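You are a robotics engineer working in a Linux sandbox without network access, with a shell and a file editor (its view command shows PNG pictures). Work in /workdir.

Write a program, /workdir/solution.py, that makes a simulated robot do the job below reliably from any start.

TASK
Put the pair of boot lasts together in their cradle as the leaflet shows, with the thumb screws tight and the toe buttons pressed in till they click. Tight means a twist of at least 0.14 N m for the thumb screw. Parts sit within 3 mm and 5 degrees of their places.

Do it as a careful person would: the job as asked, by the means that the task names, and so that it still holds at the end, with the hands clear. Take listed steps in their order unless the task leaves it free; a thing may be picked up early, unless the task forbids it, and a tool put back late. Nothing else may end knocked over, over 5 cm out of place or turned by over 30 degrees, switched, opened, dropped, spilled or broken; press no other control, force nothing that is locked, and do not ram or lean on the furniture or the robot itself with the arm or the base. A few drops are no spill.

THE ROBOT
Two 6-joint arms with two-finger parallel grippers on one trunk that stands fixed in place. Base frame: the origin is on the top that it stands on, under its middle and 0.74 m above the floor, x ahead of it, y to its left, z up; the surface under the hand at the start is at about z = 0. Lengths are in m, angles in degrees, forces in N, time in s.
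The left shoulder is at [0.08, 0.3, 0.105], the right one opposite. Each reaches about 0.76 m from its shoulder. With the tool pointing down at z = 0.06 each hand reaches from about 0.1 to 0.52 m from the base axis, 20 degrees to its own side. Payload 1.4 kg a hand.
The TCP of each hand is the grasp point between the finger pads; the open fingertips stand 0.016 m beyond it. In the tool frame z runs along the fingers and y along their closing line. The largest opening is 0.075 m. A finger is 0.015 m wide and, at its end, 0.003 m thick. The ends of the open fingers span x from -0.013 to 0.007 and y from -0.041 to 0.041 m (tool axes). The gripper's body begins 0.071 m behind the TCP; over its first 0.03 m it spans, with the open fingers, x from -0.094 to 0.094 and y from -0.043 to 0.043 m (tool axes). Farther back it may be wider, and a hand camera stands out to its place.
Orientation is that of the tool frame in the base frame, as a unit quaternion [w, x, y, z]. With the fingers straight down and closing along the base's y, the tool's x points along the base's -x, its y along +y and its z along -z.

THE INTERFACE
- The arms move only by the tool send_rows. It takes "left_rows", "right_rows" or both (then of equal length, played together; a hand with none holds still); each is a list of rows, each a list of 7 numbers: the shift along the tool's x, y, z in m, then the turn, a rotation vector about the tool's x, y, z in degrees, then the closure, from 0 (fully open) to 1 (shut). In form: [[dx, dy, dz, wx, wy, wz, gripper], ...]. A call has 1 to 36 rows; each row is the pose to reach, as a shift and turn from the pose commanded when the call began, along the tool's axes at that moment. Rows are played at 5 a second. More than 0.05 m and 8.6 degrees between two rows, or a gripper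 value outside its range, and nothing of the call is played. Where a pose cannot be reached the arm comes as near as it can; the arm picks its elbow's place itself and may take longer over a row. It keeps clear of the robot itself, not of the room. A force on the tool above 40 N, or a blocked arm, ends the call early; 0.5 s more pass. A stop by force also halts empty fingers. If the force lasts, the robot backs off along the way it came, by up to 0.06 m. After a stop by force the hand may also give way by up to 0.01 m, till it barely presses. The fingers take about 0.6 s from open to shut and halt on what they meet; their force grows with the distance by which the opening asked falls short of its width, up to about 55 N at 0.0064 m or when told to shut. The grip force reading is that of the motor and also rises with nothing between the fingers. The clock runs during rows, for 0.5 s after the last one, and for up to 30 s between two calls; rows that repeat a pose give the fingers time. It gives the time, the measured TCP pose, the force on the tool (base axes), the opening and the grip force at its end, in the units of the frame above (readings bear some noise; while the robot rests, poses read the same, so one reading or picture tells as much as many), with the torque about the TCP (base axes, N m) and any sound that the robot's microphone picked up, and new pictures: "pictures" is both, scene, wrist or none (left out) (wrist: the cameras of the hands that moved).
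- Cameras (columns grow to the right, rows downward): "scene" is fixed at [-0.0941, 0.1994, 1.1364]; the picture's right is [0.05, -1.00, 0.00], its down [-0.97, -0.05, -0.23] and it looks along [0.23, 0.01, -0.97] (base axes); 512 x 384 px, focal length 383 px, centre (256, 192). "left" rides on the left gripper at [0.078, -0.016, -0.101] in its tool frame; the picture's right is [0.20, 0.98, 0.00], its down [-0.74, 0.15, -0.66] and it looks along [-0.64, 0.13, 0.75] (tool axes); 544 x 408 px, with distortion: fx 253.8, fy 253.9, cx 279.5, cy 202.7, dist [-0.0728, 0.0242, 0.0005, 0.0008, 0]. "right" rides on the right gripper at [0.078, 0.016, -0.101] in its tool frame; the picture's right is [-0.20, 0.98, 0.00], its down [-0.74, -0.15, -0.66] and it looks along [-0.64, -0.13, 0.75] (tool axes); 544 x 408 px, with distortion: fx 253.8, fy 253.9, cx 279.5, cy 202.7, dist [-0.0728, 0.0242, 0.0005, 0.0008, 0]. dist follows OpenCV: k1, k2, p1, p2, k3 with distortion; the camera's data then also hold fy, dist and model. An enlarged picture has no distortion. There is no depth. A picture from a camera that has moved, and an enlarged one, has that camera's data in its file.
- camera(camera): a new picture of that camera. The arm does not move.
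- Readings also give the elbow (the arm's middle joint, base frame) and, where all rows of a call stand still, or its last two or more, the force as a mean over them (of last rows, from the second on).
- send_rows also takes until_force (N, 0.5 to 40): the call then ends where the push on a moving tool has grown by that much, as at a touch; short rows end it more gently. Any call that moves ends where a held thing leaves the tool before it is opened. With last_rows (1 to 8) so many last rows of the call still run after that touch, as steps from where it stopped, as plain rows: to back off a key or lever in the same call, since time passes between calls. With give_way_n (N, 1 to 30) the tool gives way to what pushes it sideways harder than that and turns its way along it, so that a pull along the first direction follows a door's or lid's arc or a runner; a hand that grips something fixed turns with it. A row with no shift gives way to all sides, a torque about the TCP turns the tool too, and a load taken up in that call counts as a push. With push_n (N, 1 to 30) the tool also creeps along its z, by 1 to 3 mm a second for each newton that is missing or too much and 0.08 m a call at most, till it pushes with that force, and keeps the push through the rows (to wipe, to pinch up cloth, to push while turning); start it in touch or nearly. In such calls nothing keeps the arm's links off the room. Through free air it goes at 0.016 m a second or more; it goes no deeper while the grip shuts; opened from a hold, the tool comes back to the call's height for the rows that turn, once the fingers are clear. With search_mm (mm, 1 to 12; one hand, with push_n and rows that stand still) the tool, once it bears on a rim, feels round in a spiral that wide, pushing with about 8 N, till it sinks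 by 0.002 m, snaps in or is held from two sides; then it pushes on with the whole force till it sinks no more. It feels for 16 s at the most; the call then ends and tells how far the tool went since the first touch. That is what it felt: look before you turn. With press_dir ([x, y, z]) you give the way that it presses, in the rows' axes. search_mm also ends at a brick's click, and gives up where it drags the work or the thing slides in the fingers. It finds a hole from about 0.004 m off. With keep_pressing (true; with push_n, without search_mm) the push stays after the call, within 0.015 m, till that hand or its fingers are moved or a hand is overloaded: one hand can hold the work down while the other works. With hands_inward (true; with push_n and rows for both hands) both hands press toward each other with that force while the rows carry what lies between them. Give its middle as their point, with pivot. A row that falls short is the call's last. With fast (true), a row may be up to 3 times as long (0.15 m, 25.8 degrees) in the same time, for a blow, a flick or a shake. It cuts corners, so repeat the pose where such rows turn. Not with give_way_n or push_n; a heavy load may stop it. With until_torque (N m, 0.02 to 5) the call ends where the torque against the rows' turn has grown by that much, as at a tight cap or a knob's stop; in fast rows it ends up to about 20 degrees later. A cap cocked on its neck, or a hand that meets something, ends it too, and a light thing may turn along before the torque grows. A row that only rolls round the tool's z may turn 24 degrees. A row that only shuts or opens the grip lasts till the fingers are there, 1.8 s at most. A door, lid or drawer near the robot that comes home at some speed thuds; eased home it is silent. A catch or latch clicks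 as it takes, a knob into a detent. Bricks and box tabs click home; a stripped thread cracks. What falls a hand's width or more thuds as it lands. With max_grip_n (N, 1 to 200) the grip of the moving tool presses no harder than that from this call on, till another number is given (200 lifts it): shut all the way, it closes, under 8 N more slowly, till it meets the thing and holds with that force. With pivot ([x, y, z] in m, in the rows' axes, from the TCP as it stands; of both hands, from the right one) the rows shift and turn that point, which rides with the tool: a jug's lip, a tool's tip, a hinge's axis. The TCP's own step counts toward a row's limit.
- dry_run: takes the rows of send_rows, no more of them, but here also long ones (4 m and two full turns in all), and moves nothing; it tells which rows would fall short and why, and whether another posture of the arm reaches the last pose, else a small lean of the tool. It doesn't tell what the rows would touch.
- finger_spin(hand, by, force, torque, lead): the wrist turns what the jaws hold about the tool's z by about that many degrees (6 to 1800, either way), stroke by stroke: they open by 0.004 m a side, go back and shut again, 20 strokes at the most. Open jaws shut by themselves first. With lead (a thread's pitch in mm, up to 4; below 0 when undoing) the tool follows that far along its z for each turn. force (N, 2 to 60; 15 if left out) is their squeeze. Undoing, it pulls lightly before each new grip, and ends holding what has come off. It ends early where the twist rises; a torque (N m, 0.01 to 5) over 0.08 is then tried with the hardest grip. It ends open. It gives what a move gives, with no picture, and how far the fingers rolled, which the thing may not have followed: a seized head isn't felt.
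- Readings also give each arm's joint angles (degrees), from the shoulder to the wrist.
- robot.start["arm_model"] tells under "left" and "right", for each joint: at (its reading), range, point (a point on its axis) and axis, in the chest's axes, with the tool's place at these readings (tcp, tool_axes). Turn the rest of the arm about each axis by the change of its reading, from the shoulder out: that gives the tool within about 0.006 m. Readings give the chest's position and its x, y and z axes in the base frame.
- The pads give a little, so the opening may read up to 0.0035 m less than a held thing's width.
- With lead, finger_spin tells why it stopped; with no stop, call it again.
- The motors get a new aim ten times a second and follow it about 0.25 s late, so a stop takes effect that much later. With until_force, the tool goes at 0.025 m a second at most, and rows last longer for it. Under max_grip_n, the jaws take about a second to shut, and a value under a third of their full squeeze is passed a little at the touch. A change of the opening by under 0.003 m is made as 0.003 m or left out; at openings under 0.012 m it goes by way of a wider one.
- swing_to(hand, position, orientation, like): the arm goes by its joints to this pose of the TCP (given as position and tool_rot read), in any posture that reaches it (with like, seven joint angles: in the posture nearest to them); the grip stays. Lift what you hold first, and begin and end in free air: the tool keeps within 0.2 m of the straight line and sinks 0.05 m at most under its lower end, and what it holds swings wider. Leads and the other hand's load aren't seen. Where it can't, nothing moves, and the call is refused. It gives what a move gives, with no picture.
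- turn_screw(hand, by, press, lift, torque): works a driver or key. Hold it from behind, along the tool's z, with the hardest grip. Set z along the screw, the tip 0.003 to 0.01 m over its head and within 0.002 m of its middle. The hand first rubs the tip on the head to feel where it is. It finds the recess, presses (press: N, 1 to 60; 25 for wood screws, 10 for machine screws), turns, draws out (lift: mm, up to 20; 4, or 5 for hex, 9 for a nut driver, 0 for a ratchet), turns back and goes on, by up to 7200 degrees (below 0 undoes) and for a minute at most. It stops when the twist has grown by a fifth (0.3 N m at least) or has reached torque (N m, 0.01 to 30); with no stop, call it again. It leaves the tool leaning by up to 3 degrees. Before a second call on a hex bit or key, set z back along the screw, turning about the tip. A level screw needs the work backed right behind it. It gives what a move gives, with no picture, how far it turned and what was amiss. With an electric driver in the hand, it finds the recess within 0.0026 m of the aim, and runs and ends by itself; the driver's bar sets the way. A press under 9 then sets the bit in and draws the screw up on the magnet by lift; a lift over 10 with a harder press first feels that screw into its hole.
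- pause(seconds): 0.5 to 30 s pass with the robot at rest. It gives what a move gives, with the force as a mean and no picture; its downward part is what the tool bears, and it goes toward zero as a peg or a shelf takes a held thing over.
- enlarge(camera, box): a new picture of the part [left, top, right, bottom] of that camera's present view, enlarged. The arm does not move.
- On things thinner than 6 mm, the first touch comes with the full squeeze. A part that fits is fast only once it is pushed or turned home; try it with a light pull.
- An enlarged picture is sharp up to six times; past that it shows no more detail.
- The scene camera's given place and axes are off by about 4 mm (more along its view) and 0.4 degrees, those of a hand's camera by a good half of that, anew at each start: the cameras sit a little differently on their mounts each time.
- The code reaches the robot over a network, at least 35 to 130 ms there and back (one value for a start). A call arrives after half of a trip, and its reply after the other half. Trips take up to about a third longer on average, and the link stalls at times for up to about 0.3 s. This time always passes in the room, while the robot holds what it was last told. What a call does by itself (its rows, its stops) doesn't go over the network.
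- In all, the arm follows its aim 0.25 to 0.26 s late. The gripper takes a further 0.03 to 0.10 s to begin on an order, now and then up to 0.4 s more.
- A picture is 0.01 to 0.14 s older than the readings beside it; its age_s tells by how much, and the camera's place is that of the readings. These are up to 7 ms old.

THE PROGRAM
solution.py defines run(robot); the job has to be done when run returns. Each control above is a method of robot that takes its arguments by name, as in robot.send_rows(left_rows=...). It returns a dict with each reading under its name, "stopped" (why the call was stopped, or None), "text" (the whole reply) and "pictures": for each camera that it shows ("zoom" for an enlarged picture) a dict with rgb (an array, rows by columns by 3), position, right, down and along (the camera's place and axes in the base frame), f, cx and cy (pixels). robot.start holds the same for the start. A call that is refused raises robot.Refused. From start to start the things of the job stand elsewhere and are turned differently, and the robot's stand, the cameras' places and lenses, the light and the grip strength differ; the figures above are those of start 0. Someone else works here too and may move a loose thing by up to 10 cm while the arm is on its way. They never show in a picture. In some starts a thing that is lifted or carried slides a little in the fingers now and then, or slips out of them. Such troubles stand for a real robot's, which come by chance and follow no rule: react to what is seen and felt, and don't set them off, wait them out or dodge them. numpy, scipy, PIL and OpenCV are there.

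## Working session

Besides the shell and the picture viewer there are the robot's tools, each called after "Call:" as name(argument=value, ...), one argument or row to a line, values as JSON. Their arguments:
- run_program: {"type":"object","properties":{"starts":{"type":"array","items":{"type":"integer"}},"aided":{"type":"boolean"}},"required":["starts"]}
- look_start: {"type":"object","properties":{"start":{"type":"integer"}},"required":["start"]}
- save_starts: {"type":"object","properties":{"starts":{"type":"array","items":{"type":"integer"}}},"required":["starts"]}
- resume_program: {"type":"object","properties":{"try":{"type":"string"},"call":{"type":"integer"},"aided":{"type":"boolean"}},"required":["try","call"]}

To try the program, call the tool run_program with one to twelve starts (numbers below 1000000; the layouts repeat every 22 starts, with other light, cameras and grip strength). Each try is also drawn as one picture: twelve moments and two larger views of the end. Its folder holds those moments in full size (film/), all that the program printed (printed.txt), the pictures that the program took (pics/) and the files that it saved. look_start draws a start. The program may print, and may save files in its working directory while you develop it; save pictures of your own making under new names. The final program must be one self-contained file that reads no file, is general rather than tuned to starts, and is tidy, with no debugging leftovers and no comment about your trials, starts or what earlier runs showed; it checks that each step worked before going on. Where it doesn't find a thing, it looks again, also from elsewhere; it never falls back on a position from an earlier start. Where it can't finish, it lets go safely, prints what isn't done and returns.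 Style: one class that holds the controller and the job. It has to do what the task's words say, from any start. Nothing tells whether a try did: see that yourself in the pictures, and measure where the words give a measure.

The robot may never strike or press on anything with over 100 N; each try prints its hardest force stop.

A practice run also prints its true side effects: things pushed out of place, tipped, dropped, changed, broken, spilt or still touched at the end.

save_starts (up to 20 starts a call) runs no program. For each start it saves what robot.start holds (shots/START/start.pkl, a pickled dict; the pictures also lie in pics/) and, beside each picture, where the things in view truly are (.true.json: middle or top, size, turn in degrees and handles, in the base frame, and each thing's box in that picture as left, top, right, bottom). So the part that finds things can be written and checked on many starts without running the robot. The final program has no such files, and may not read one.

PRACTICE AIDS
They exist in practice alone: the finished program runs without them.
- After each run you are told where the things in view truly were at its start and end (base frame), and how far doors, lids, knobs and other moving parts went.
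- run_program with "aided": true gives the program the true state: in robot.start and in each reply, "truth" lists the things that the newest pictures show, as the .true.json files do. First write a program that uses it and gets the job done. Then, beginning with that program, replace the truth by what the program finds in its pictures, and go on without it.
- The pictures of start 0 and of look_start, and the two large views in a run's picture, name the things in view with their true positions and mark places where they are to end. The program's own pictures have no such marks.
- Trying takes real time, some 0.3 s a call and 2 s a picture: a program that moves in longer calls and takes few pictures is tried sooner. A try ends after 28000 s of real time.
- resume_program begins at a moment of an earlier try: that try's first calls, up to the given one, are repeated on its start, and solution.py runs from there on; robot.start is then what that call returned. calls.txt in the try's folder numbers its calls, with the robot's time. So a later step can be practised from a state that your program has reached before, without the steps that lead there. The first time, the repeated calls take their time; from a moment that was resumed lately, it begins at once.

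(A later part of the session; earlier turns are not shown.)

Call:
run_program(
  starts=[1,7,9,11,12,14,15,19],
  aided=true,
)

```text
start 1: the program ran to its end; ended at 1862 s after 1180 calls; force stops 0; side effects: none; picture: runs/031_start1/film.png
truly, at the start (base frame, m): left forepart middle [0.196, 0.188, 0.031], turned -10.0 degrees; left heel part middle [0.372, 0.179, 0.049], turned 175.0 degrees; left instep block middle [0.487, 0.079, 0.024], turned -166.0 degrees; steel thimble middle [0.141, 0.093, 0.021], turned -92.0 degrees; right forepart middle [0.243, 0.569, 0.031], turned 167.0 degrees; right heel part middle [0.417, 0.574, 0.049], turned 177.0 degrees; right instep block middle [0.426, 0.694, 0.024], turned -167.0 degrees; steel thimble middle [0.113, 0.422, 0.021], turned -69.0 degrees; thumb screw middle [0.264, 0.058, 0.036], turned 55.0 degrees; thumb screw middle [0.123, 0.695, 0.007], turned 117.0 degrees; blue toe button middle [0.113, 0.598, 0.007], turned 23.0 degrees; blue mould frame middle [0.418, -0.35, 0.016], turned -90.0 degrees; brass size insert middle [0.385, -0.135, 0.008], turned -90.0 degrees; leaflet middle [0.597, -0.35, 0.133], turned -90.0 degrees; thumb nut middle [0.468, -0.118, 0.027], turned 90.0 degrees; leaflet middle [0.6, 0.382, 0.133], turned -91.0 degrees
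truly, at the end (base frame, m): left forepart middle [0.278, 0.323, 0.036], turned 180.0 degrees; left heel part middle [0.403, 0.318, 0.054], turned 179.0 degrees; left instep block middle [0.341, 0.321, 0.079], turned 180.0 degrees; steel thimble middle [0.141, 0.093, 0.021], turned -92.0 degrees; right forepart middle [0.277, 0.438, 0.036], turned 180.0 degrees; right heel part middle [0.401, 0.442, 0.054], turned -180.0 degrees; right instep block middle [0.395, 0.642, 0.014], turned 158.0 degrees; thumb screw middle [0.264, 0.058, 0.036], turned 55.0 degrees; red toe button middle [0.251, 0.323, 0.041], turned 152.0 degrees; blue toe button middle [0.113, 0.598, 0.007], turned 23.0 degrees; leaflet middle [0.6, 0.382, 0.133], turned -91.0 degrees; brass size insert middle [0.385, -0.135, 0.008], turned -90.0 degrees; thumb nut middle [0.468, -0.118, 0.027], turned 90.0 degrees; black tread block middle [0.301, -0.135, 0.01], turned -97.0 degrees; blue mould frame middle [0.418, -0.35, 0.016], turned -90.0 degrees; black tread block middle [0.215, -0.136, 0.01], turned -56.0 degrees
STOP 922  None ["left hand out of reach, approached as far as the arm can: row 2 (row 2: the arm would meet the robot's body; short by 0.007 m and 0.0 degrees)"]
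Not done: right instep (not in place), right screw (not in place), right thimble (not in place), right button (not in place)

start 7: the program ran to its end; ended at 2406 s after 1310 calls; force stops 0; side effects: none; picture: runs/031_start7/film.png
truly, at the start (base frame, m): left forepart middle [0.202, -0.07, 0.031], turned -177.0 degrees; left heel part middle [0.367, -0.064, 0.049], turned -177.0 degrees; left instep block middle [0.398, -0.198, 0.024], turned -154.0 degrees; steel thimble middle [0.098, 0.074, 0.021], turned -66.0 degrees; right forepart middle [0.211, 0.329, 0.031], turned -79.0 degrees; right heel part middle [0.367, 0.324, 0.049], turned 177.0 degrees; right instep block middle [0.44, 0.447, 0.024], turned 165.0 degrees; steel thimble middle [-0.015, 0.308, 0.021], turned 127.0 degrees; thumb screw middle [0.052, -0.103, 0.007], turned 173.0 degrees; red toe button middle [0.222, 0.065, 0.012], turned 26.0 degrees; thumb screw middle [0.157, 0.21, 0.015], turned 141.0 degrees; guide pin middle [0.418, -0.308, 0.027], turned 90.0 degrees; thumb nut middle [0.418, -0.368, 0.027], turned 90.0 degrees; black tread block middle [0.336, -0.301, 0.01], turned -101.0 degrees; brass size insert middle [0.335, -0.385, 0.008], turned -90.0 degrees; orange tread block middle [0.25, -0.3, 0.01], turned -43.0 degrees
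truly, at the end (base frame, m): left forepart middle [0.227, 0.071, 0.036], turned 180.0 degrees; left heel part middle [0.352, 0.067, 0.054], turned -180.0 degrees; left instep block middle [0.282, 0.065, 0.088], turned 175.0 degrees; steel thimble middle [0.098, 0.074, 0.021], turned -66.0 degrees; right forepart middle [0.227, 0.189, 0.036], turned 180.0 degrees; right heel part middle [0.351, 0.192, 0.054], turned 180.0 degrees; right instep block middle [0.29, 0.19, 0.079], turned 179.0 degrees; steel thimble middle [-0.015, 0.308, 0.021], turned 127.0 degrees; thumb screw middle [0.319, 0.188, 0.082], turned -132.0 degrees; thumb screw middle [0.314, 0.459, 0.008], turned -177.0 degrees; blue toe button middle [0.407, 0.317, 0.007], turned -164.0 degrees; leaflet middle [0.547, 0.13, 0.133], turned -90.0 degrees; guide pin middle [0.418, -0.308, 0.027], turned 90.0 degrees; black tread block middle [0.336, -0.301, 0.01], turned -101.0 degrees; thumb nut middle [0.418, -0.368, 0.027], turned 90.0 degrees; orange tread block middle [0.25, -0.3, 0.01], turned -43.0 degrees
STOP 45  stopped in row 10 (left hand): the arm was blocked; the commanded pose is now the measured one []
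STOP 214  stopped in row 3 (right hand): the held thing left the tool; the commanded pose is now the measured one []
STOP 558  stopped in row 6 (right hand): the held thing left the tool; the commanded pose is now the measured one []
time limit

start 9: the program ran to its end; ended at 1514 s after 878 calls; force stops 0; side effects: none; picture: runs/031_start9/film.png
truly, at the start (base frame, m): left forepart middle [0.229, -0.182, 0.031], turned 128.0 degrees; left heel part middle [0.403, -0.149, 0.049], turned -178.0 degrees; left instep block middle [0.519, -0.285, 0.024], turned 152.0 degrees; steel thimble middle [0.368, 0.073, 0.026], turned 53.0 degrees; right forepart middle [0.254, 0.265, 0.031], turned -1.0 degrees; right heel part middle [0.417, 0.224, 0.049], turned 177.0 degrees; right instep block middle [0.487, 0.34, 0.024], turned -179.0 degrees; steel thimble middle [0.115, 0.092, 0.021], turned 33.0 degrees; thumb screw middle [0.101, -0.036, 0.007], turned -151.0 degrees; red toe button middle [0.45, -0.025, 0.012], turned 147.0 degrees; thumb screw middle [0.198, 0.17, 0.008], turned -142.0 degrees; blue toe button middle [0.139, 0.187, 0.007], turned -92.0 degrees; black tread block middle [0.386, -0.401, 0.01], turned -101.0 degrees; guide pin middle [0.468, -0.408, 0.027], turned 90.0 degrees; orange tread block middle [0.3, -0.4, 0.01], turned -43.0 degrees; thumb nut middle [0.468, -0.468, 0.027], turned 90.0 degrees
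truly, at the end (base frame, m): left forepart middle [0.277, -0.027, 0.036], turned 179.0 degrees; left heel part middle [0.402, -0.033, 0.054], turned 180.0 degrees; left instep block middle [0.341, -0.03, 0.079], turned 180.0 degrees; steel thimble middle [0.433, 0.087, 0.09], turned -23.0 degrees; right forepart middle [0.278, 0.087, 0.036], turned 180.0 degrees; right heel part middle [0.402, 0.091, 0.054], turned 180.0 degrees; right instep block middle [0.341, 0.089, 0.079], turned -180.0 degrees; steel thimble middle [0.433, -0.028, 0.09], turned 151.0 degrees; thumb screw middle [0.369, 0.087, 0.082], turned 56.0 degrees; red toe button middle [0.25, -0.027, 0.041], turned -8.0 degrees; thumb screw middle [0.369, -0.028, 0.082], turned 165.0 degrees; blue toe button middle [0.251, 0.087, 0.041], turned 150.0 degrees
Both lasts are assembled in the cradle.

start 11: the program ran to its end; ended at 2401 s after 1230 calls; force stops 0; side effects: none; picture: runs/031_start11/film.png
truly, at the start (base frame, m): left forepart middle [0.252, 0.08, 0.031], turned -177.0 degrees; left heel part middle [0.417, 0.086, 0.049], turned -177.0 degrees; left instep block middle [0.467, -0.043, 0.024], turned -173.0 degrees; steel thimble middle [0.341, 0.235, 0.026], turned -139.0 degrees; right forepart middle [0.067, 0.556, 0.031], turned -45.0 degrees; right heel part middle [0.307, 0.453, 0.049], turned -178.0 degrees; right instep block middle [0.413, 0.558, 0.024], turned -173.0 degrees; steel thimble middle [0.184, 0.479, 0.021], turned 153.0 degrees; thumb screw middle [0.074, 0.135, 0.007], turned 164.0 degrees; red toe button middle [0.374, 0.15, 0.007], turned -43.0 degrees; thumb screw middle [0.442, 0.639, 0.008], turned -19.0 degrees; blue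 toe button middle [0.306, 0.36, 0.012], turned 113.0 degrees; brass size insert middle [0.385, -0.235, 0.008], turned -90.0 degrees; thumb nut middle [0.468, -0.218, 0.027], turned 90.0 degrees; black tread block middle [0.301, -0.235, 0.01], turned -97.0 degrees; guide pin middle [0.468, -0.158, 0.027], turned 90.0 degrees
truly, at the end (base frame, m): left forepart middle [0.277, 0.223, 0.036], turned -180.0 degrees; left heel part middle [0.401, 0.219, 0.054], turned 180.0 degrees; left instep block middle [0.513, -0.079, 0.014], turned -52.0 degrees; steel thimble middle [0.138, -0.103, 0.021], turned 149.0 degrees; right forepart middle [0.277, 0.338, 0.036], turned 180.0 degrees; right heel part middle [0.375, 0.469, 0.027], turned 159.0 degrees; right instep block middle [0.422, 0.575, 0.024], turned 166.0 degrees; steel thimble middle [0.184, 0.479, 0.021], turned 153.0 degrees; thumb screw middle [0.074, 0.135, 0.007], turned 164.0 degrees; red toe button middle [0.395, 0.128, 0.007], turned 133.0 degrees; thumb screw middle [0.442, 0.639, 0.008], turned -19.0 degrees; blue toe button middle [0.133, -0.03, 0.007], turned 120.0 degrees; black tread block middle [0.301, -0.235, 0.01], turned -97.0 degrees; orange tread block middle [0.3, -0.15, 0.01], turned -43.0 degrees; brass size insert middle [0.385, -0.235, 0.008], turned -90.0 degrees; black tread block middle [0.215, -0.236, 0.01], turned -56.0 degrees
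STOP 232  stopped in row 6 (left hand): the held thing left the tool; the commanded pose is now the measured one []
STOP 329  stopped in row 6 (left hand): the held thing left the tool; the commanded pose is now the measured one []
time limit

start 12: the program ran to its end; ended at 1503 s after 894 calls; force stops 0; side effects: none; picture: runs/031_start12/film.png
truly, at the start (base frame, m): left forepart middle [0.125, 0.116, 0.031], turned 176.0 degrees; left heel part middle [0.391, 0.079, 0.049], turned 12.0 degrees; left instep block middle [0.401, -0.071, 0.024], turned 169.0 degrees; steel thimble middle [0.157, -0.029, 0.021], turned -90.0 degrees; right forepart middle [0.123, 0.505, 0.031], turned -146.0 degrees; right heel part middle [0.341, 0.45, 0.049], turned 9.0 degrees; right instep block middle [0.498, 0.61, 0.024], turned -156.0 degrees; steel thimble middle [0.178, 0.319, 0.021], turned 21.0 degrees; thumb screw middle [0.251, 0.212, 0.014], turned -140.0 degrees; red toe button middle [0.511, -0.023, 0.007], turned -166.0 degrees; thumb screw middle [0.381, 0.335, 0.016], turned -102.0 degrees; blue toe button middle [0.229, 0.34, 0.012], turned 91.0 degrees; brass size insert middle [0.385, -0.235, 0.008], turned -90.0 degrees; thumb nut middle [0.468, -0.218, 0.027], turned 90.0 degrees; black tread block middle [0.301, -0.235, 0.01], turned -97.0 degrees; guide pin middle [0.468, -0.158, 0.027], turned 90.0 degrees
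truly, at the end (base frame, m): left forepart middle [0.279, 0.221, 0.036], turned -180.0 degrees; left heel part middle [0.403, 0.217, 0.054], turned -180.0 degrees; left instep block middle [0.341, 0.219, 0.079], turned -180.0 degrees; steel thimble middle [0.434, 0.337, 0.09], turned -1.0 degrees; right forepart middle [0.279, 0.339, 0.036], turned 179.0 degrees; right heel part middle [0.402, 0.342, 0.054], turned 179.0 degrees; right instep block middle [0.341, 0.34, 0.079], turned 179.0 degrees; steel thimble middle [0.434, 0.221, 0.09], turned 38.0 degrees; thumb screw middle [0.37, 0.221, 0.082], turned -169.0 degrees; thumb screw middle [0.37, 0.338, 0.082], turned 114.0 degrees; blue toe button middle [0.251, 0.339, 0.041], turned -81.0 degrees; leaflet middle [0.601, 0.288, 0.133], turned -91.0 degrees; thumb nut middle [0.468, -0.218, 0.027], turned 90.0 degrees; brass size insert middle [0.385, -0.235, 0.008], turned -90.0 degrees; black tread block middle [0.386, -0.151, 0.01], turned -101.0 degrees; black tread block middle [0.301, -0.235, 0.01], turned -97.0 degrees
Both lasts are assembled in the cradle.

start 14: the program ran to its end; ended at 2402 s after 1353 calls; force stops 0; side effects: none; picture: runs/031_start14/film.png
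truly, at the start (base frame, m): left forepart middle [0.202, -0.007, 0.031], turned -41.0 degrees; left heel part middle [0.387, -0.001, 0.049], turned 175.0 degrees; left instep block middle [0.4, -0.105, 0.024], turned -177.0 degrees; right forepart middle [0.208, 0.391, 0.031], turned 153.0 degrees; right heel part middle [0.417, 0.374, 0.049], turned 177.0 degrees; right instep block middle [0.496, 0.5, 0.024], turned -175.0 degrees; steel thimble middle [0.288, 0.222, 0.026], turned 93.0 degrees; red toe button middle [0.217, 0.17, 0.019], turned -38.0 degrees; thumb screw middle [0.262, 0.575, 0.007], turned -99.0 degrees; blue toe button middle [0.227, 0.223, 0.012], turned -97.0 degrees; thumb nut middle [0.468, -0.318, 0.027], turned 90.0 degrees; brass size insert middle [0.385, -0.335, 0.008], turned -90.0 degrees; black tread block middle [0.386, -0.251, 0.01], turned -101.0 degrees; guide pin middle [0.468, -0.258, 0.027], turned 90.0 degrees; black tread block middle [0.301, -0.335, 0.01], turned -97.0 degrees; orange tread block middle [0.3, -0.25, 0.01], turned -43.0 degrees
truly, at the end (base frame, m): left forepart middle [0.277, 0.123, 0.036], turned -179.0 degrees; left heel part middle [0.302, -0.04, 0.025], turned -172.0 degrees; left instep block middle [0.406, -0.161, 0.024], turned 168.0 degrees; steel thimble middle [0.433, 0.238, 0.09], turned 17.0 degrees; right forepart middle [0.278, 0.237, 0.036], turned -179.0 degrees; right heel part middle [0.402, 0.242, 0.054], turned -179.0 degrees; right instep block middle [0.341, 0.239, 0.079], turned -180.0 degrees; steel thimble middle [0.479, -0.188, 0.021], turned 25.0 degrees; thumb screw middle [0.37, 0.238, 0.087], turned 31.0 degrees; thumb screw middle [0.262, 0.575, 0.007], turned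 -99.0 degrees; blue toe button middle [0.251, 0.237, 0.041], turned -171.0 degrees; leaflet middle [0.597, 0.18, 0.133], turned -90.0 degrees; guide pin middle [0.468, -0.258, 0.027], turned 90.0 degrees; black tread block middle [0.386, -0.251, 0.01], turned -101.0 degrees
STOP 249  stopped in row 6 (left hand): the held thing left the tool; the commanded pose is now the measured one []
STOP 253  stopped in row 5 (left hand): the held thing left the tool; the commanded pose is now the measured one []
STOP 572  stopped in row 6 (left hand): the held thing left the tool; the commanded pose is now the measured one []
STOP 940  stopped in row 18 (left hand): the held thing left the tool; the commanded pose is now the measured one []
STOP 1302  stopped in row 5 (left hand): the held thing left the tool; the commanded pose is now the measured one []
time limit

start 15: the program ran to its end; ended at 1481 s after 896 calls; force stops 0; side effects: none; picture: runs/031_start15/film.png
truly, at the start (base frame, m): left forepart middle [0.112, 0.165, 0.031], turned 176.0 degrees; left heel part middle [0.367, 0.136, 0.049], turned -177.0 degrees; left instep block middle [0.388, 0.008, 0.024], turned -163.0 degrees; steel thimble middle [0.057, 0.076, 0.021], turned -69.0 degrees; right forepart middle [0.04, 0.477, 0.031], turned 72.0 degrees; right heel part middle [0.335, 0.516, 0.049], turned -23.0 degrees; steel thimble middle [-0.019, 0.636, 0.021], turned 62.0 degrees; thumb screw middle [0.268, -0.041, 0.008], turned -34.0 degrees; red toe button middle [0.174, -0.021, 0.007], turned -132.0 degrees; thumb screw middle [0.345, 0.372, 0.016], turned -137.0 degrees; blue mould frame middle [0.368, -0.4, 0.016], turned -90.0 degrees; leaflet middle [0.547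, 0.33, 0.133], turned -90.0 degrees; thumb nut middle [0.418, -0.168, 0.027], turned 90.0 degrees; brass size insert middle [0.335, -0.185, 0.008], turned -90.0 degrees; leaflet middle [0.547, -0.4, 0.133], turned -90.0 degrees; guide pin middle [0.418, -0.108, 0.027], turned 90.0 degrees
truly, at the end (base frame, m): left forepart middle [0.229, 0.272, 0.036], turned 180.0 degrees; left heel part middle [0.352, 0.267, 0.054], turned 180.0 degrees; left instep block middle [0.291, 0.27, 0.079], turned 179.0 degrees; steel thimble middle [0.383, 0.271, 0.09], turned 37.0 degrees; right forepart middle [0.227, 0.389, 0.036], turned -180.0 degrees; right heel part middle [0.351, 0.393, 0.054], turned 179.0 degrees; right instep block middle [0.411, 0.496, 0.041], turned 147.0 degrees; steel thimble middle [-0.019, 0.636, 0.021], turned 62.0 degrees; thumb screw middle [0.268, -0.041, 0.008], turned -34.0 degrees; red toe button middle [0.201, 0.272, 0.041], turned -85.0 degrees; thumb screw middle [0.32, 0.272, 0.082], turned 134.0 degrees; leaflet middle [0.547, 0.33, 0.133], turned -90.0 degrees; thumb nut middle [0.418, -0.168, 0.027], turned 90.0 degrees; brass size insert middle [0.335, -0.185, 0.008], turned -90.0 degrees; orange tread block middle [0.25, -0.1, 0.01], turned -43.0 degrees; leaflet middle [0.547, -0.4, 0.133], turned -90.0 degrees
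Not done: right instep (not in place), right screw (not in place), right thimble (not in place), right button (not in place)

start 19: the program ran to its end; ended at 1577 s after 871 calls; force stops 0; side effects: none; picture: runs/031_start19/film.png
truly, at the start (base frame, m): left forepart middle [0.212, -0.135, 0.031], turned -156.0 degrees; left heel part middle [0.399, -0.103, 0.049], turned -172.0 degrees; left instep block middle [0.477, -0.212, 0.024], turned -164.0 degrees; steel thimble middle [0.372, -0.184, 0.021], turned -134.0 degrees; right forepart middle [0.213, 0.256, 0.031], turned -163.0 degrees; right heel part middle [0.417, 0.274, 0.049], turned 177.0 degrees; right instep block middle [0.443, 0.379, 0.024], turned -174.0 degrees; steel thimble middle [0.441, 0.448, 0.021], turned 62.0 degrees; thumb screw middle [0.331, 0.045, 0.016], turned 59.0 degrees; red toe button middle [0.484, -0.28, 0.007], turned 88.0 degrees; blue toe button middle [0.246, 0.124, 0.012], turned 179.0 degrees; black tread block middle [0.386, -0.351, 0.01], turned -101.0 degrees; guide pin middle [0.468, -0.358, 0.027], turned 90.0 degrees; orange tread block middle [0.3, -0.35, 0.01], turned -43.0 degrees; thumb nut middle [0.468, -0.418, 0.027], turned 90.0 degrees; brass size insert middle [0.385, -0.435, 0.008], turned -90.0 degrees
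truly, at the end (base frame, m): left forepart middle [0.278, 0.023, 0.036], turned -180.0 degrees; left heel part middle [0.413, -0.174, 0.025], turned 173.0 degrees; left instep block middle [0.508, -0.249, 0.024], turned -173.0 degrees; steel thimble middle [0.367, -0.21, 0.009], turned 180.0 degrees; right forepart middle [0.277, 0.139, 0.036], turned 180.0 degrees; right heel part middle [0.401, 0.141, 0.054], turned 179.0 degrees; right instep block middle [0.34, 0.14, 0.079], turned 179.0 degrees; steel thimble middle [0.433, 0.137, 0.09], turned -113.0 degrees; thumb screw middle [0.39, -0.282, 0.008], turned 45.0 degrees; thumb screw middle [0.369, 0.138, 0.082], turned 31.0 degrees; blue toe button middle [0.442, 0.041, 0.012], turned 85.0 degrees; guide pin middle [0.468, -0.358, 0.027], turned 90.0 degrees; black tread block middle [0.386, -0.351, 0.01], turned -101.0 degrees; orange tread block middle [0.3, -0.35, 0.01], turned -43.0 degrees
STOP 865  stopped in row 23 (right hand): the force on the tool changed by as much as was asked; the commanded pose now lies on the row's line, as far along as the tool got []
Not done: left heel (not in place), left instep (not in place), left screw (not in place), left thimble (not in place), left button (not in place), right button (not in place)
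```

```bash
cd /workdir; ls; ls runs | tail -30; cat dev/l.sh; cat dev/x11.py; cat dev/rec.py; wc -l src/*.py
```

```text
__pycache__
dev
kin_test.py
pics
runs
shots
solution.py
src
start0
tmp
tools_montage.py
023_start3
024_start3
025_start0
025_start2
025_start5
025_start6
026_start2
026_start5
027_start0
027_start17
027_start2
027_start5
028_start1
028_start11
028_start4
028_start9
029_start11
029_start4
030_start18
030_start2
030_start5
030_start6
031_start1
031_start11
031_start12
031_start14
031_start15
031_start19
031_start7
031_start9
#!/bin/bash
# l.sh run [from [to]] : condensed log
awk -v a=${2:-0} -v b=${3:-99999} '$1+0>=a && $1+0<=b' /workdir/runs/$1/lines.txt | grep -v ' ~ ' | grep -v 'None 0$' | grep -Ev "${X:-^$}" | cut -c1-${W:-120}
def go(R):
    J=LastAssembler(R);attach(J,R);R.limit=2400
    rng=np.random.default_rng(int(abs(R.start['left_position'][0]*1e4+R.start['right_position'][2]*1e6)))
    complete=J.complete;send=R.__getattr__('send_rows');tried=set()
    def c(p):complete(p);snap(J,R,p.name)
    J.complete=c
    def rows(**kw):
        h='left' if 'left_rows' in kw else 'right';arm=J.arms[h=='right'];r=kw[h+'_rows']
        if arm.held and len(r)>=9 and arm.held.name not in tried:
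            tried.add(arm.held.name)
            if rng.random()<(.33 if arm.held.kind in BLOCKS else .14):
                k=rng.integers(3,min(len(r)-2,14));g=1-arm.hold.opening/75
                send(**{**kw,h+'_rows':r[:k]+[x[:6]+[g] for x in r[k:k+2]]})
                e=dict(send(**{**kw,h+'_rows':[[0,0,0,0,0,0,1]]*3}));J.log('DROP',arm.held.name,k,len(r))
                e['stopped']='the held thing left the tool';return e
        return send(**kw)
    R.send_rows=rows
    J.work()


import pickle, time
np.set_printoptions(precision=3,suppress=True,linewidth=170)
class Rec:
    "logs all calls"
    def __init__(s,robot):
        s.r=robot;s.start=robot.start;s.Refused=robot.Refused;s.log=[];s.tag='';s.truth={};s.lines=[];s.base=0;s.limit=2000;s.time=0;s.add('start',{},robot.start)
    def add(s,n,kw,r):
        for th in r.get('truth') or []:
            key=[k for k,t in s.truth.items() if t['name']==th['name'] and (np.linalg.norm(np.subtract(t['centre'],th['centre']))<.01 or th['name'] not in('thumb screw','steel thimble','leaflet','black tread block'))]
            s.truth[key[0] if key else len(s.truth)]=th
        e=dict(r);e['call']=n;e['kw']=kw;e['tag']=s.tag;e.pop('arm_model',None)
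        e['pictures']={k:{**p,'rgb':cv2.imencode('.png',p['rgb'])[1]} for k,p in (r.get('pictures') or {}).items()}
        s.log.append(e);s.time=r.get('time',s.time)
    def dry_run(s,**kw):
        r=s.r.dry_run(**kw);s.log.append({'call':'dry_run','kw':{},'pictures':{},'text':r['text']});return r
    def __getattr__(s,n):
        def f(**kw):
            if s.time>s.limit:raise SystemExit('time limit')
            r=getattr(s.r,n)(**kw);s.add(n,kw,r)
            if (r.get('stopped') or 'out of reach' in r['text']) and 'until_torque' not in kw:s.stops=s.__dict__.get('stops',0)+1;s.stops<6 and print('STOP',len(s.log)-1,s.tag,r.get('stopped'),[l[:150] for l in r['text'].split('\n') if 'reach' in l][:1])
            return r
        return f
    def save(s): pickle.dump((s.log,list(s.truth.values())),open('log.pkl','wb'));open('lines.txt','w').write('\n'.join(s.lines)+'\n')
def run(robot):
    R=Rec(robot)
    try: go(R)
    except SystemExit as e:print(e)
    finally: R.save()
def fmt(a):
    if isinstance(a,np.ndarray):return '['+' '.join('%.1f'%x if abs(a).max()>1.5 else '%.2f'%x if abs(a).max()>.03 else '%.4f'%x for x in a.ravel())+']'
    if isinstance(a,(float,np.floating)):return '%.3g'%a
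    if isinstance(a,(tuple,list)):return '('+' '.join(map(fmt,a))+')'
    return str(a)
def attach(J,R,quiet=()):
    def log(*a):
        line='%d %s'%(len(R.log)-1+R.base,' '.join(map(fmt,a)));R.lines.append(line)
    J.log=log;J.robot=R
    def absorb(view,thing,fit,*a):
        R.log[-1].setdefault('fits',[]).append((thing.name,project(view,apply(fit.place,fit.points)).astype(np.float16),fit.matched.astype(np.float16)))
        LastAssembler.absorb(J,view,thing,fit,*a)
    J.absorb=absorb
def snap(J,R,name):
    lg=J.__dict__.pop('log',None);ab=J.__dict__.pop('absorb');J.robot=None;v,u=J.views,J.unmapped;J.views=J.unmapped=[]
    pickle.dump({k:v for k,v in J.__dict__.items() if not callable(v)},open('J_%d.pkl'%(len(R.log)-1+R.base),'wb'));J.robot=R;J.log=lg;J.absorb=ab;J.views,J.unmapped=v,u;lg('snap',name,'t',round(R.time))
def restore(R,path):
    J=LastAssembler(R);fresh=J.parts;J.__dict__.update(pickle.load(open(path,'rb')));R.base=int(path.split('_')[-1][:-4]);J.views=[];J.unmapped=[]
    for p,f in zip(J.parts,fresh):p.shape,p.holds=f.shape,f.holds;p.cover=J.parts[4+(p.side<0)];p.__dict__.setdefault('last_seen',None)
    for a in J.arms:a.__dict__.setdefault('barred',[])
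    attach(J,R);return J
   186 src/a_kin.py
   289 src/b_shapes.py
   290 src/c_vision.py
    99 src/c_wgrasp.py
   254 src/d_state.py
   247 src/e_motion.py
   428 src/f_search.py
   125 src/g_plan.py
   395 src/h_handle.py
   164 src/i_job.py
  2477 total
```

```bash
cd /workdir/dev; for s in 1 7 9 11 12 14 15 19; do echo "== $s"; grep -E 'DROP|snap|slip|lost' ../runs/031_start$s/lines.txt | cut -c1-90 | tr '\n' ';' ; echo; grep -E "STOP|not done|left" ../runs/031_start$s/printed.txt | cut -c1-150 | head -8; done
```

```text
== 1
117 snap left fore t 200;130 DROP right fore 4 9;131 slipped right fore [0.25 0.49 0.06];164 snap right fore t 254;195 snap left heel t 292;226 snap right heel t 329;260 snap left instep t 371;272 DROP right instep 10 13;273 slipped right instep [0.32 0.44 0.11];680 snap right instep t 1040;700 DROP left screw 3 21;701 slipped left screw [0.23 0.59 0.12];815 snap left screw t 1299;888 snap left thimble t 1389;937 pushed 14 snap [240.1 327.1 65.3] (1.6 0.2 14.4);943 snap left button t 1463;1169 snap right instep t 1840;
STOP 922  None ["left hand out of reach, approached as far as the arm can: row 2 (row 2: the arm would meet the robot's body; short by 0.007 m and 0.0
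== 7
215 slipped left button [0.49 -0.20 0.01];559 slipped left fore [0.21 -0.09 0.03];581 DROP left fore 7 11;582 slipped left fore [0.23 0.06 0.06];622 snap left fore t 1170;664 snap right fore t 1244;713 snap left heel t 1321;741 DROP right heel 3 12;742 slipped right heel [0.37 0.31 0.07];779 snap right heel t 1422;808 DROP left instep 11 14;809 slipped left instep [0.29 0.06 0.11];1041 snap left instep t 1862;1068 DROP right instep 4 16;1069 slipped right instep [0.42 0.36 0.17];1105 snap right instep t 1983;1245 snap right screw t 2278;1282 snap right thimble t 2348;
STOP 45  stopped in row 10 (left hand): the arm was blocked; the commanded pose is now the measured one []
STOP 214  stopped in row 3 (right hand): the held thing left the tool; the commanded pose is now the measured one []
STOP 558  stopped in row 6 (right hand): the held thing left the tool; the commanded pose is now the measured one []
== 9
168 DROP left fore 3 12;169 slipped left fore [0.29 -0.08 0.13];222 snap left fore t 438;284 snap right fore t 550;320 snap left heel t 597;354 snap right heel t 640;393 snap left instep t 689;431 snap right instep t 736;534 snap left screw t 953;637 snap right screw t 1174;675 snap left thimble t 1219;717 snap right thimble t 1266;785 pushed 14 snap [242.3 -29.6 65.2] (1.9 -3.2 13.4);791 snap left button t 1351;861 pushed 14 snap [245.9 83.6 66.5] (1.5 2.3 13.1);867 snap right button t 1494;
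== 11
154 DROP left fore 4 9;155 slipped left fore [0.28 0.17 0.06];187 snap left fore t 325;233 slipped right fore [0.07 0.52 0.04];280 snap right fore t 539;316 snap left heel t 582;330 slipped right heel [0.40 0.38 0.12];562 snap right heel t 1040;577 DROP left instep 11 16;578 slipped left instep [0.37 0.20 0.16];804 snap left instep t 1545;1032 snap right heel t 2016;
STOP 232  stopped in row 6 (left hand): the held thing left the tool; the commanded pose is now the measured one []
STOP 329  stopped in row 6 (left hand): the held thing left the tool; the commanded pose is now the measured one []
== 12
196 DROP right button 10 27;197 slipped right button [0.32 0.18 0.17];257 snap left fore t 463;304 snap right fore t 559;351 snap left heel t 632;363 DROP right heel 5 28;364 slipped right heel [0.43 0.39 0.10];400 snap right heel t 714;413 DROP left instep 6 13;414 slipped left instep [0.36 0.20 0.14];458 snap left instep t 794;488 snap right instep t 833;583 snap left screw t 1027;683 snap right screw t 1226;716 snap left thimble t 1260;748 snap right thimble t 1293;824 pushed 14 snap [246.1 221.5 65.2] (1.9 0.5 14.4);830 snap left button t 1423;877 pushed 14 snap [246.1 340.4 65.4] (1.8 0.3 15.7);883 snap right button t 1484;
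== 14
187 snap left fore t 343;240 snap right fore t 456;254 slipped left heel [0.40 0.08 0.08];281 DROP left heel 5 9;282 slipped left heel [0.40 0.12 0.09];509 snap left heel t 909;524 DROP right heel 6 11;525 slipped right heel [0.41 0.30 0.09];562 snap right heel t 988;573 slipped right instep [0.48 0.52 0.05];604 snap right instep t 1045;624 DROP right screw 4 14;625 slipped right screw [0.47 -0.07 0.16];888 snap right screw t 1555;925 snap right thimble t 1601;941 slipped right button [0.29 0.31 0.10];1013 pushed 14 snap [240.8 244.4 65.4] (2 0.5 15);1019 snap right button t 1744;1248 snap left heel t 2187;1303 slipped right screw [0.39 -0.01 0.05];
STOP 249  stopped in row 6 (left hand): the held thing left the tool; the commanded pose is now the measured one []
STOP 253  stopped in row 5 (left hand): the held thing left the tool; the commanded pose is now the measured one []
STOP 572  stopped in row 6 (left hand): the held thing left the tool; the commanded pose is now the measured one []
STOP 940  stopped in row 18 (left hand): the held thing left the tool; the commanded pose is now the measured one []
STOP 1302  stopped in row 5 (left hand): the held thing left the tool; the commanded pose is now the measured one []
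== 15
125 snap left fore t 221;171 snap right fore t 317;200 snap left heel t 353;227 snap right heel t 393;262 snap left instep t 436;274 DROP right instep 8 13;275 slipped right instep [0.31 0.43 0.15];511 snap right instep t 871;616 snap left screw t 1096;632 DROP left thimble 9 20;633 slipped left thimble [0.28 0.13 0.16];713 snap left thimble t 1193;843 pushed 14 snap [201.8 273.5 66.2] (0.9 0.1 14.3);849 snap left button t 1407;885 snap right instep t 1464;
== 19
144 DROP right button 13 34;145 slipped right button [0.42 -0.25 0.14];180 snap left fore t 325;195 DROP right fore 5 9;196 slipped right fore [0.27 0.16 0.06];228 snap right fore t 383;242 DROP left heel 3 10;243 slipped left heel [0.46 -0.05 0.16];471 snap left heel t 851;506 snap right heel t 904;519 DROP right instep 5 13;520 slipped right instep [0.38 0.19 0.16];561 snap right instep t 982;731 snap right screw t 1308;803 snap right thimble t 1392;855 snap right button t 1539;855 snap left heel t 1539;855 snap right button t 1539;
STOP 865  stopped in row 23 (right hand): the force on the tool changed by as much as was asked; the commanded pose now lies on the row's line, as far
Not done: left heel (not in place), left instep (not in place), left screw (not in place), left thimble (not in place), left button (not in place), ri
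```

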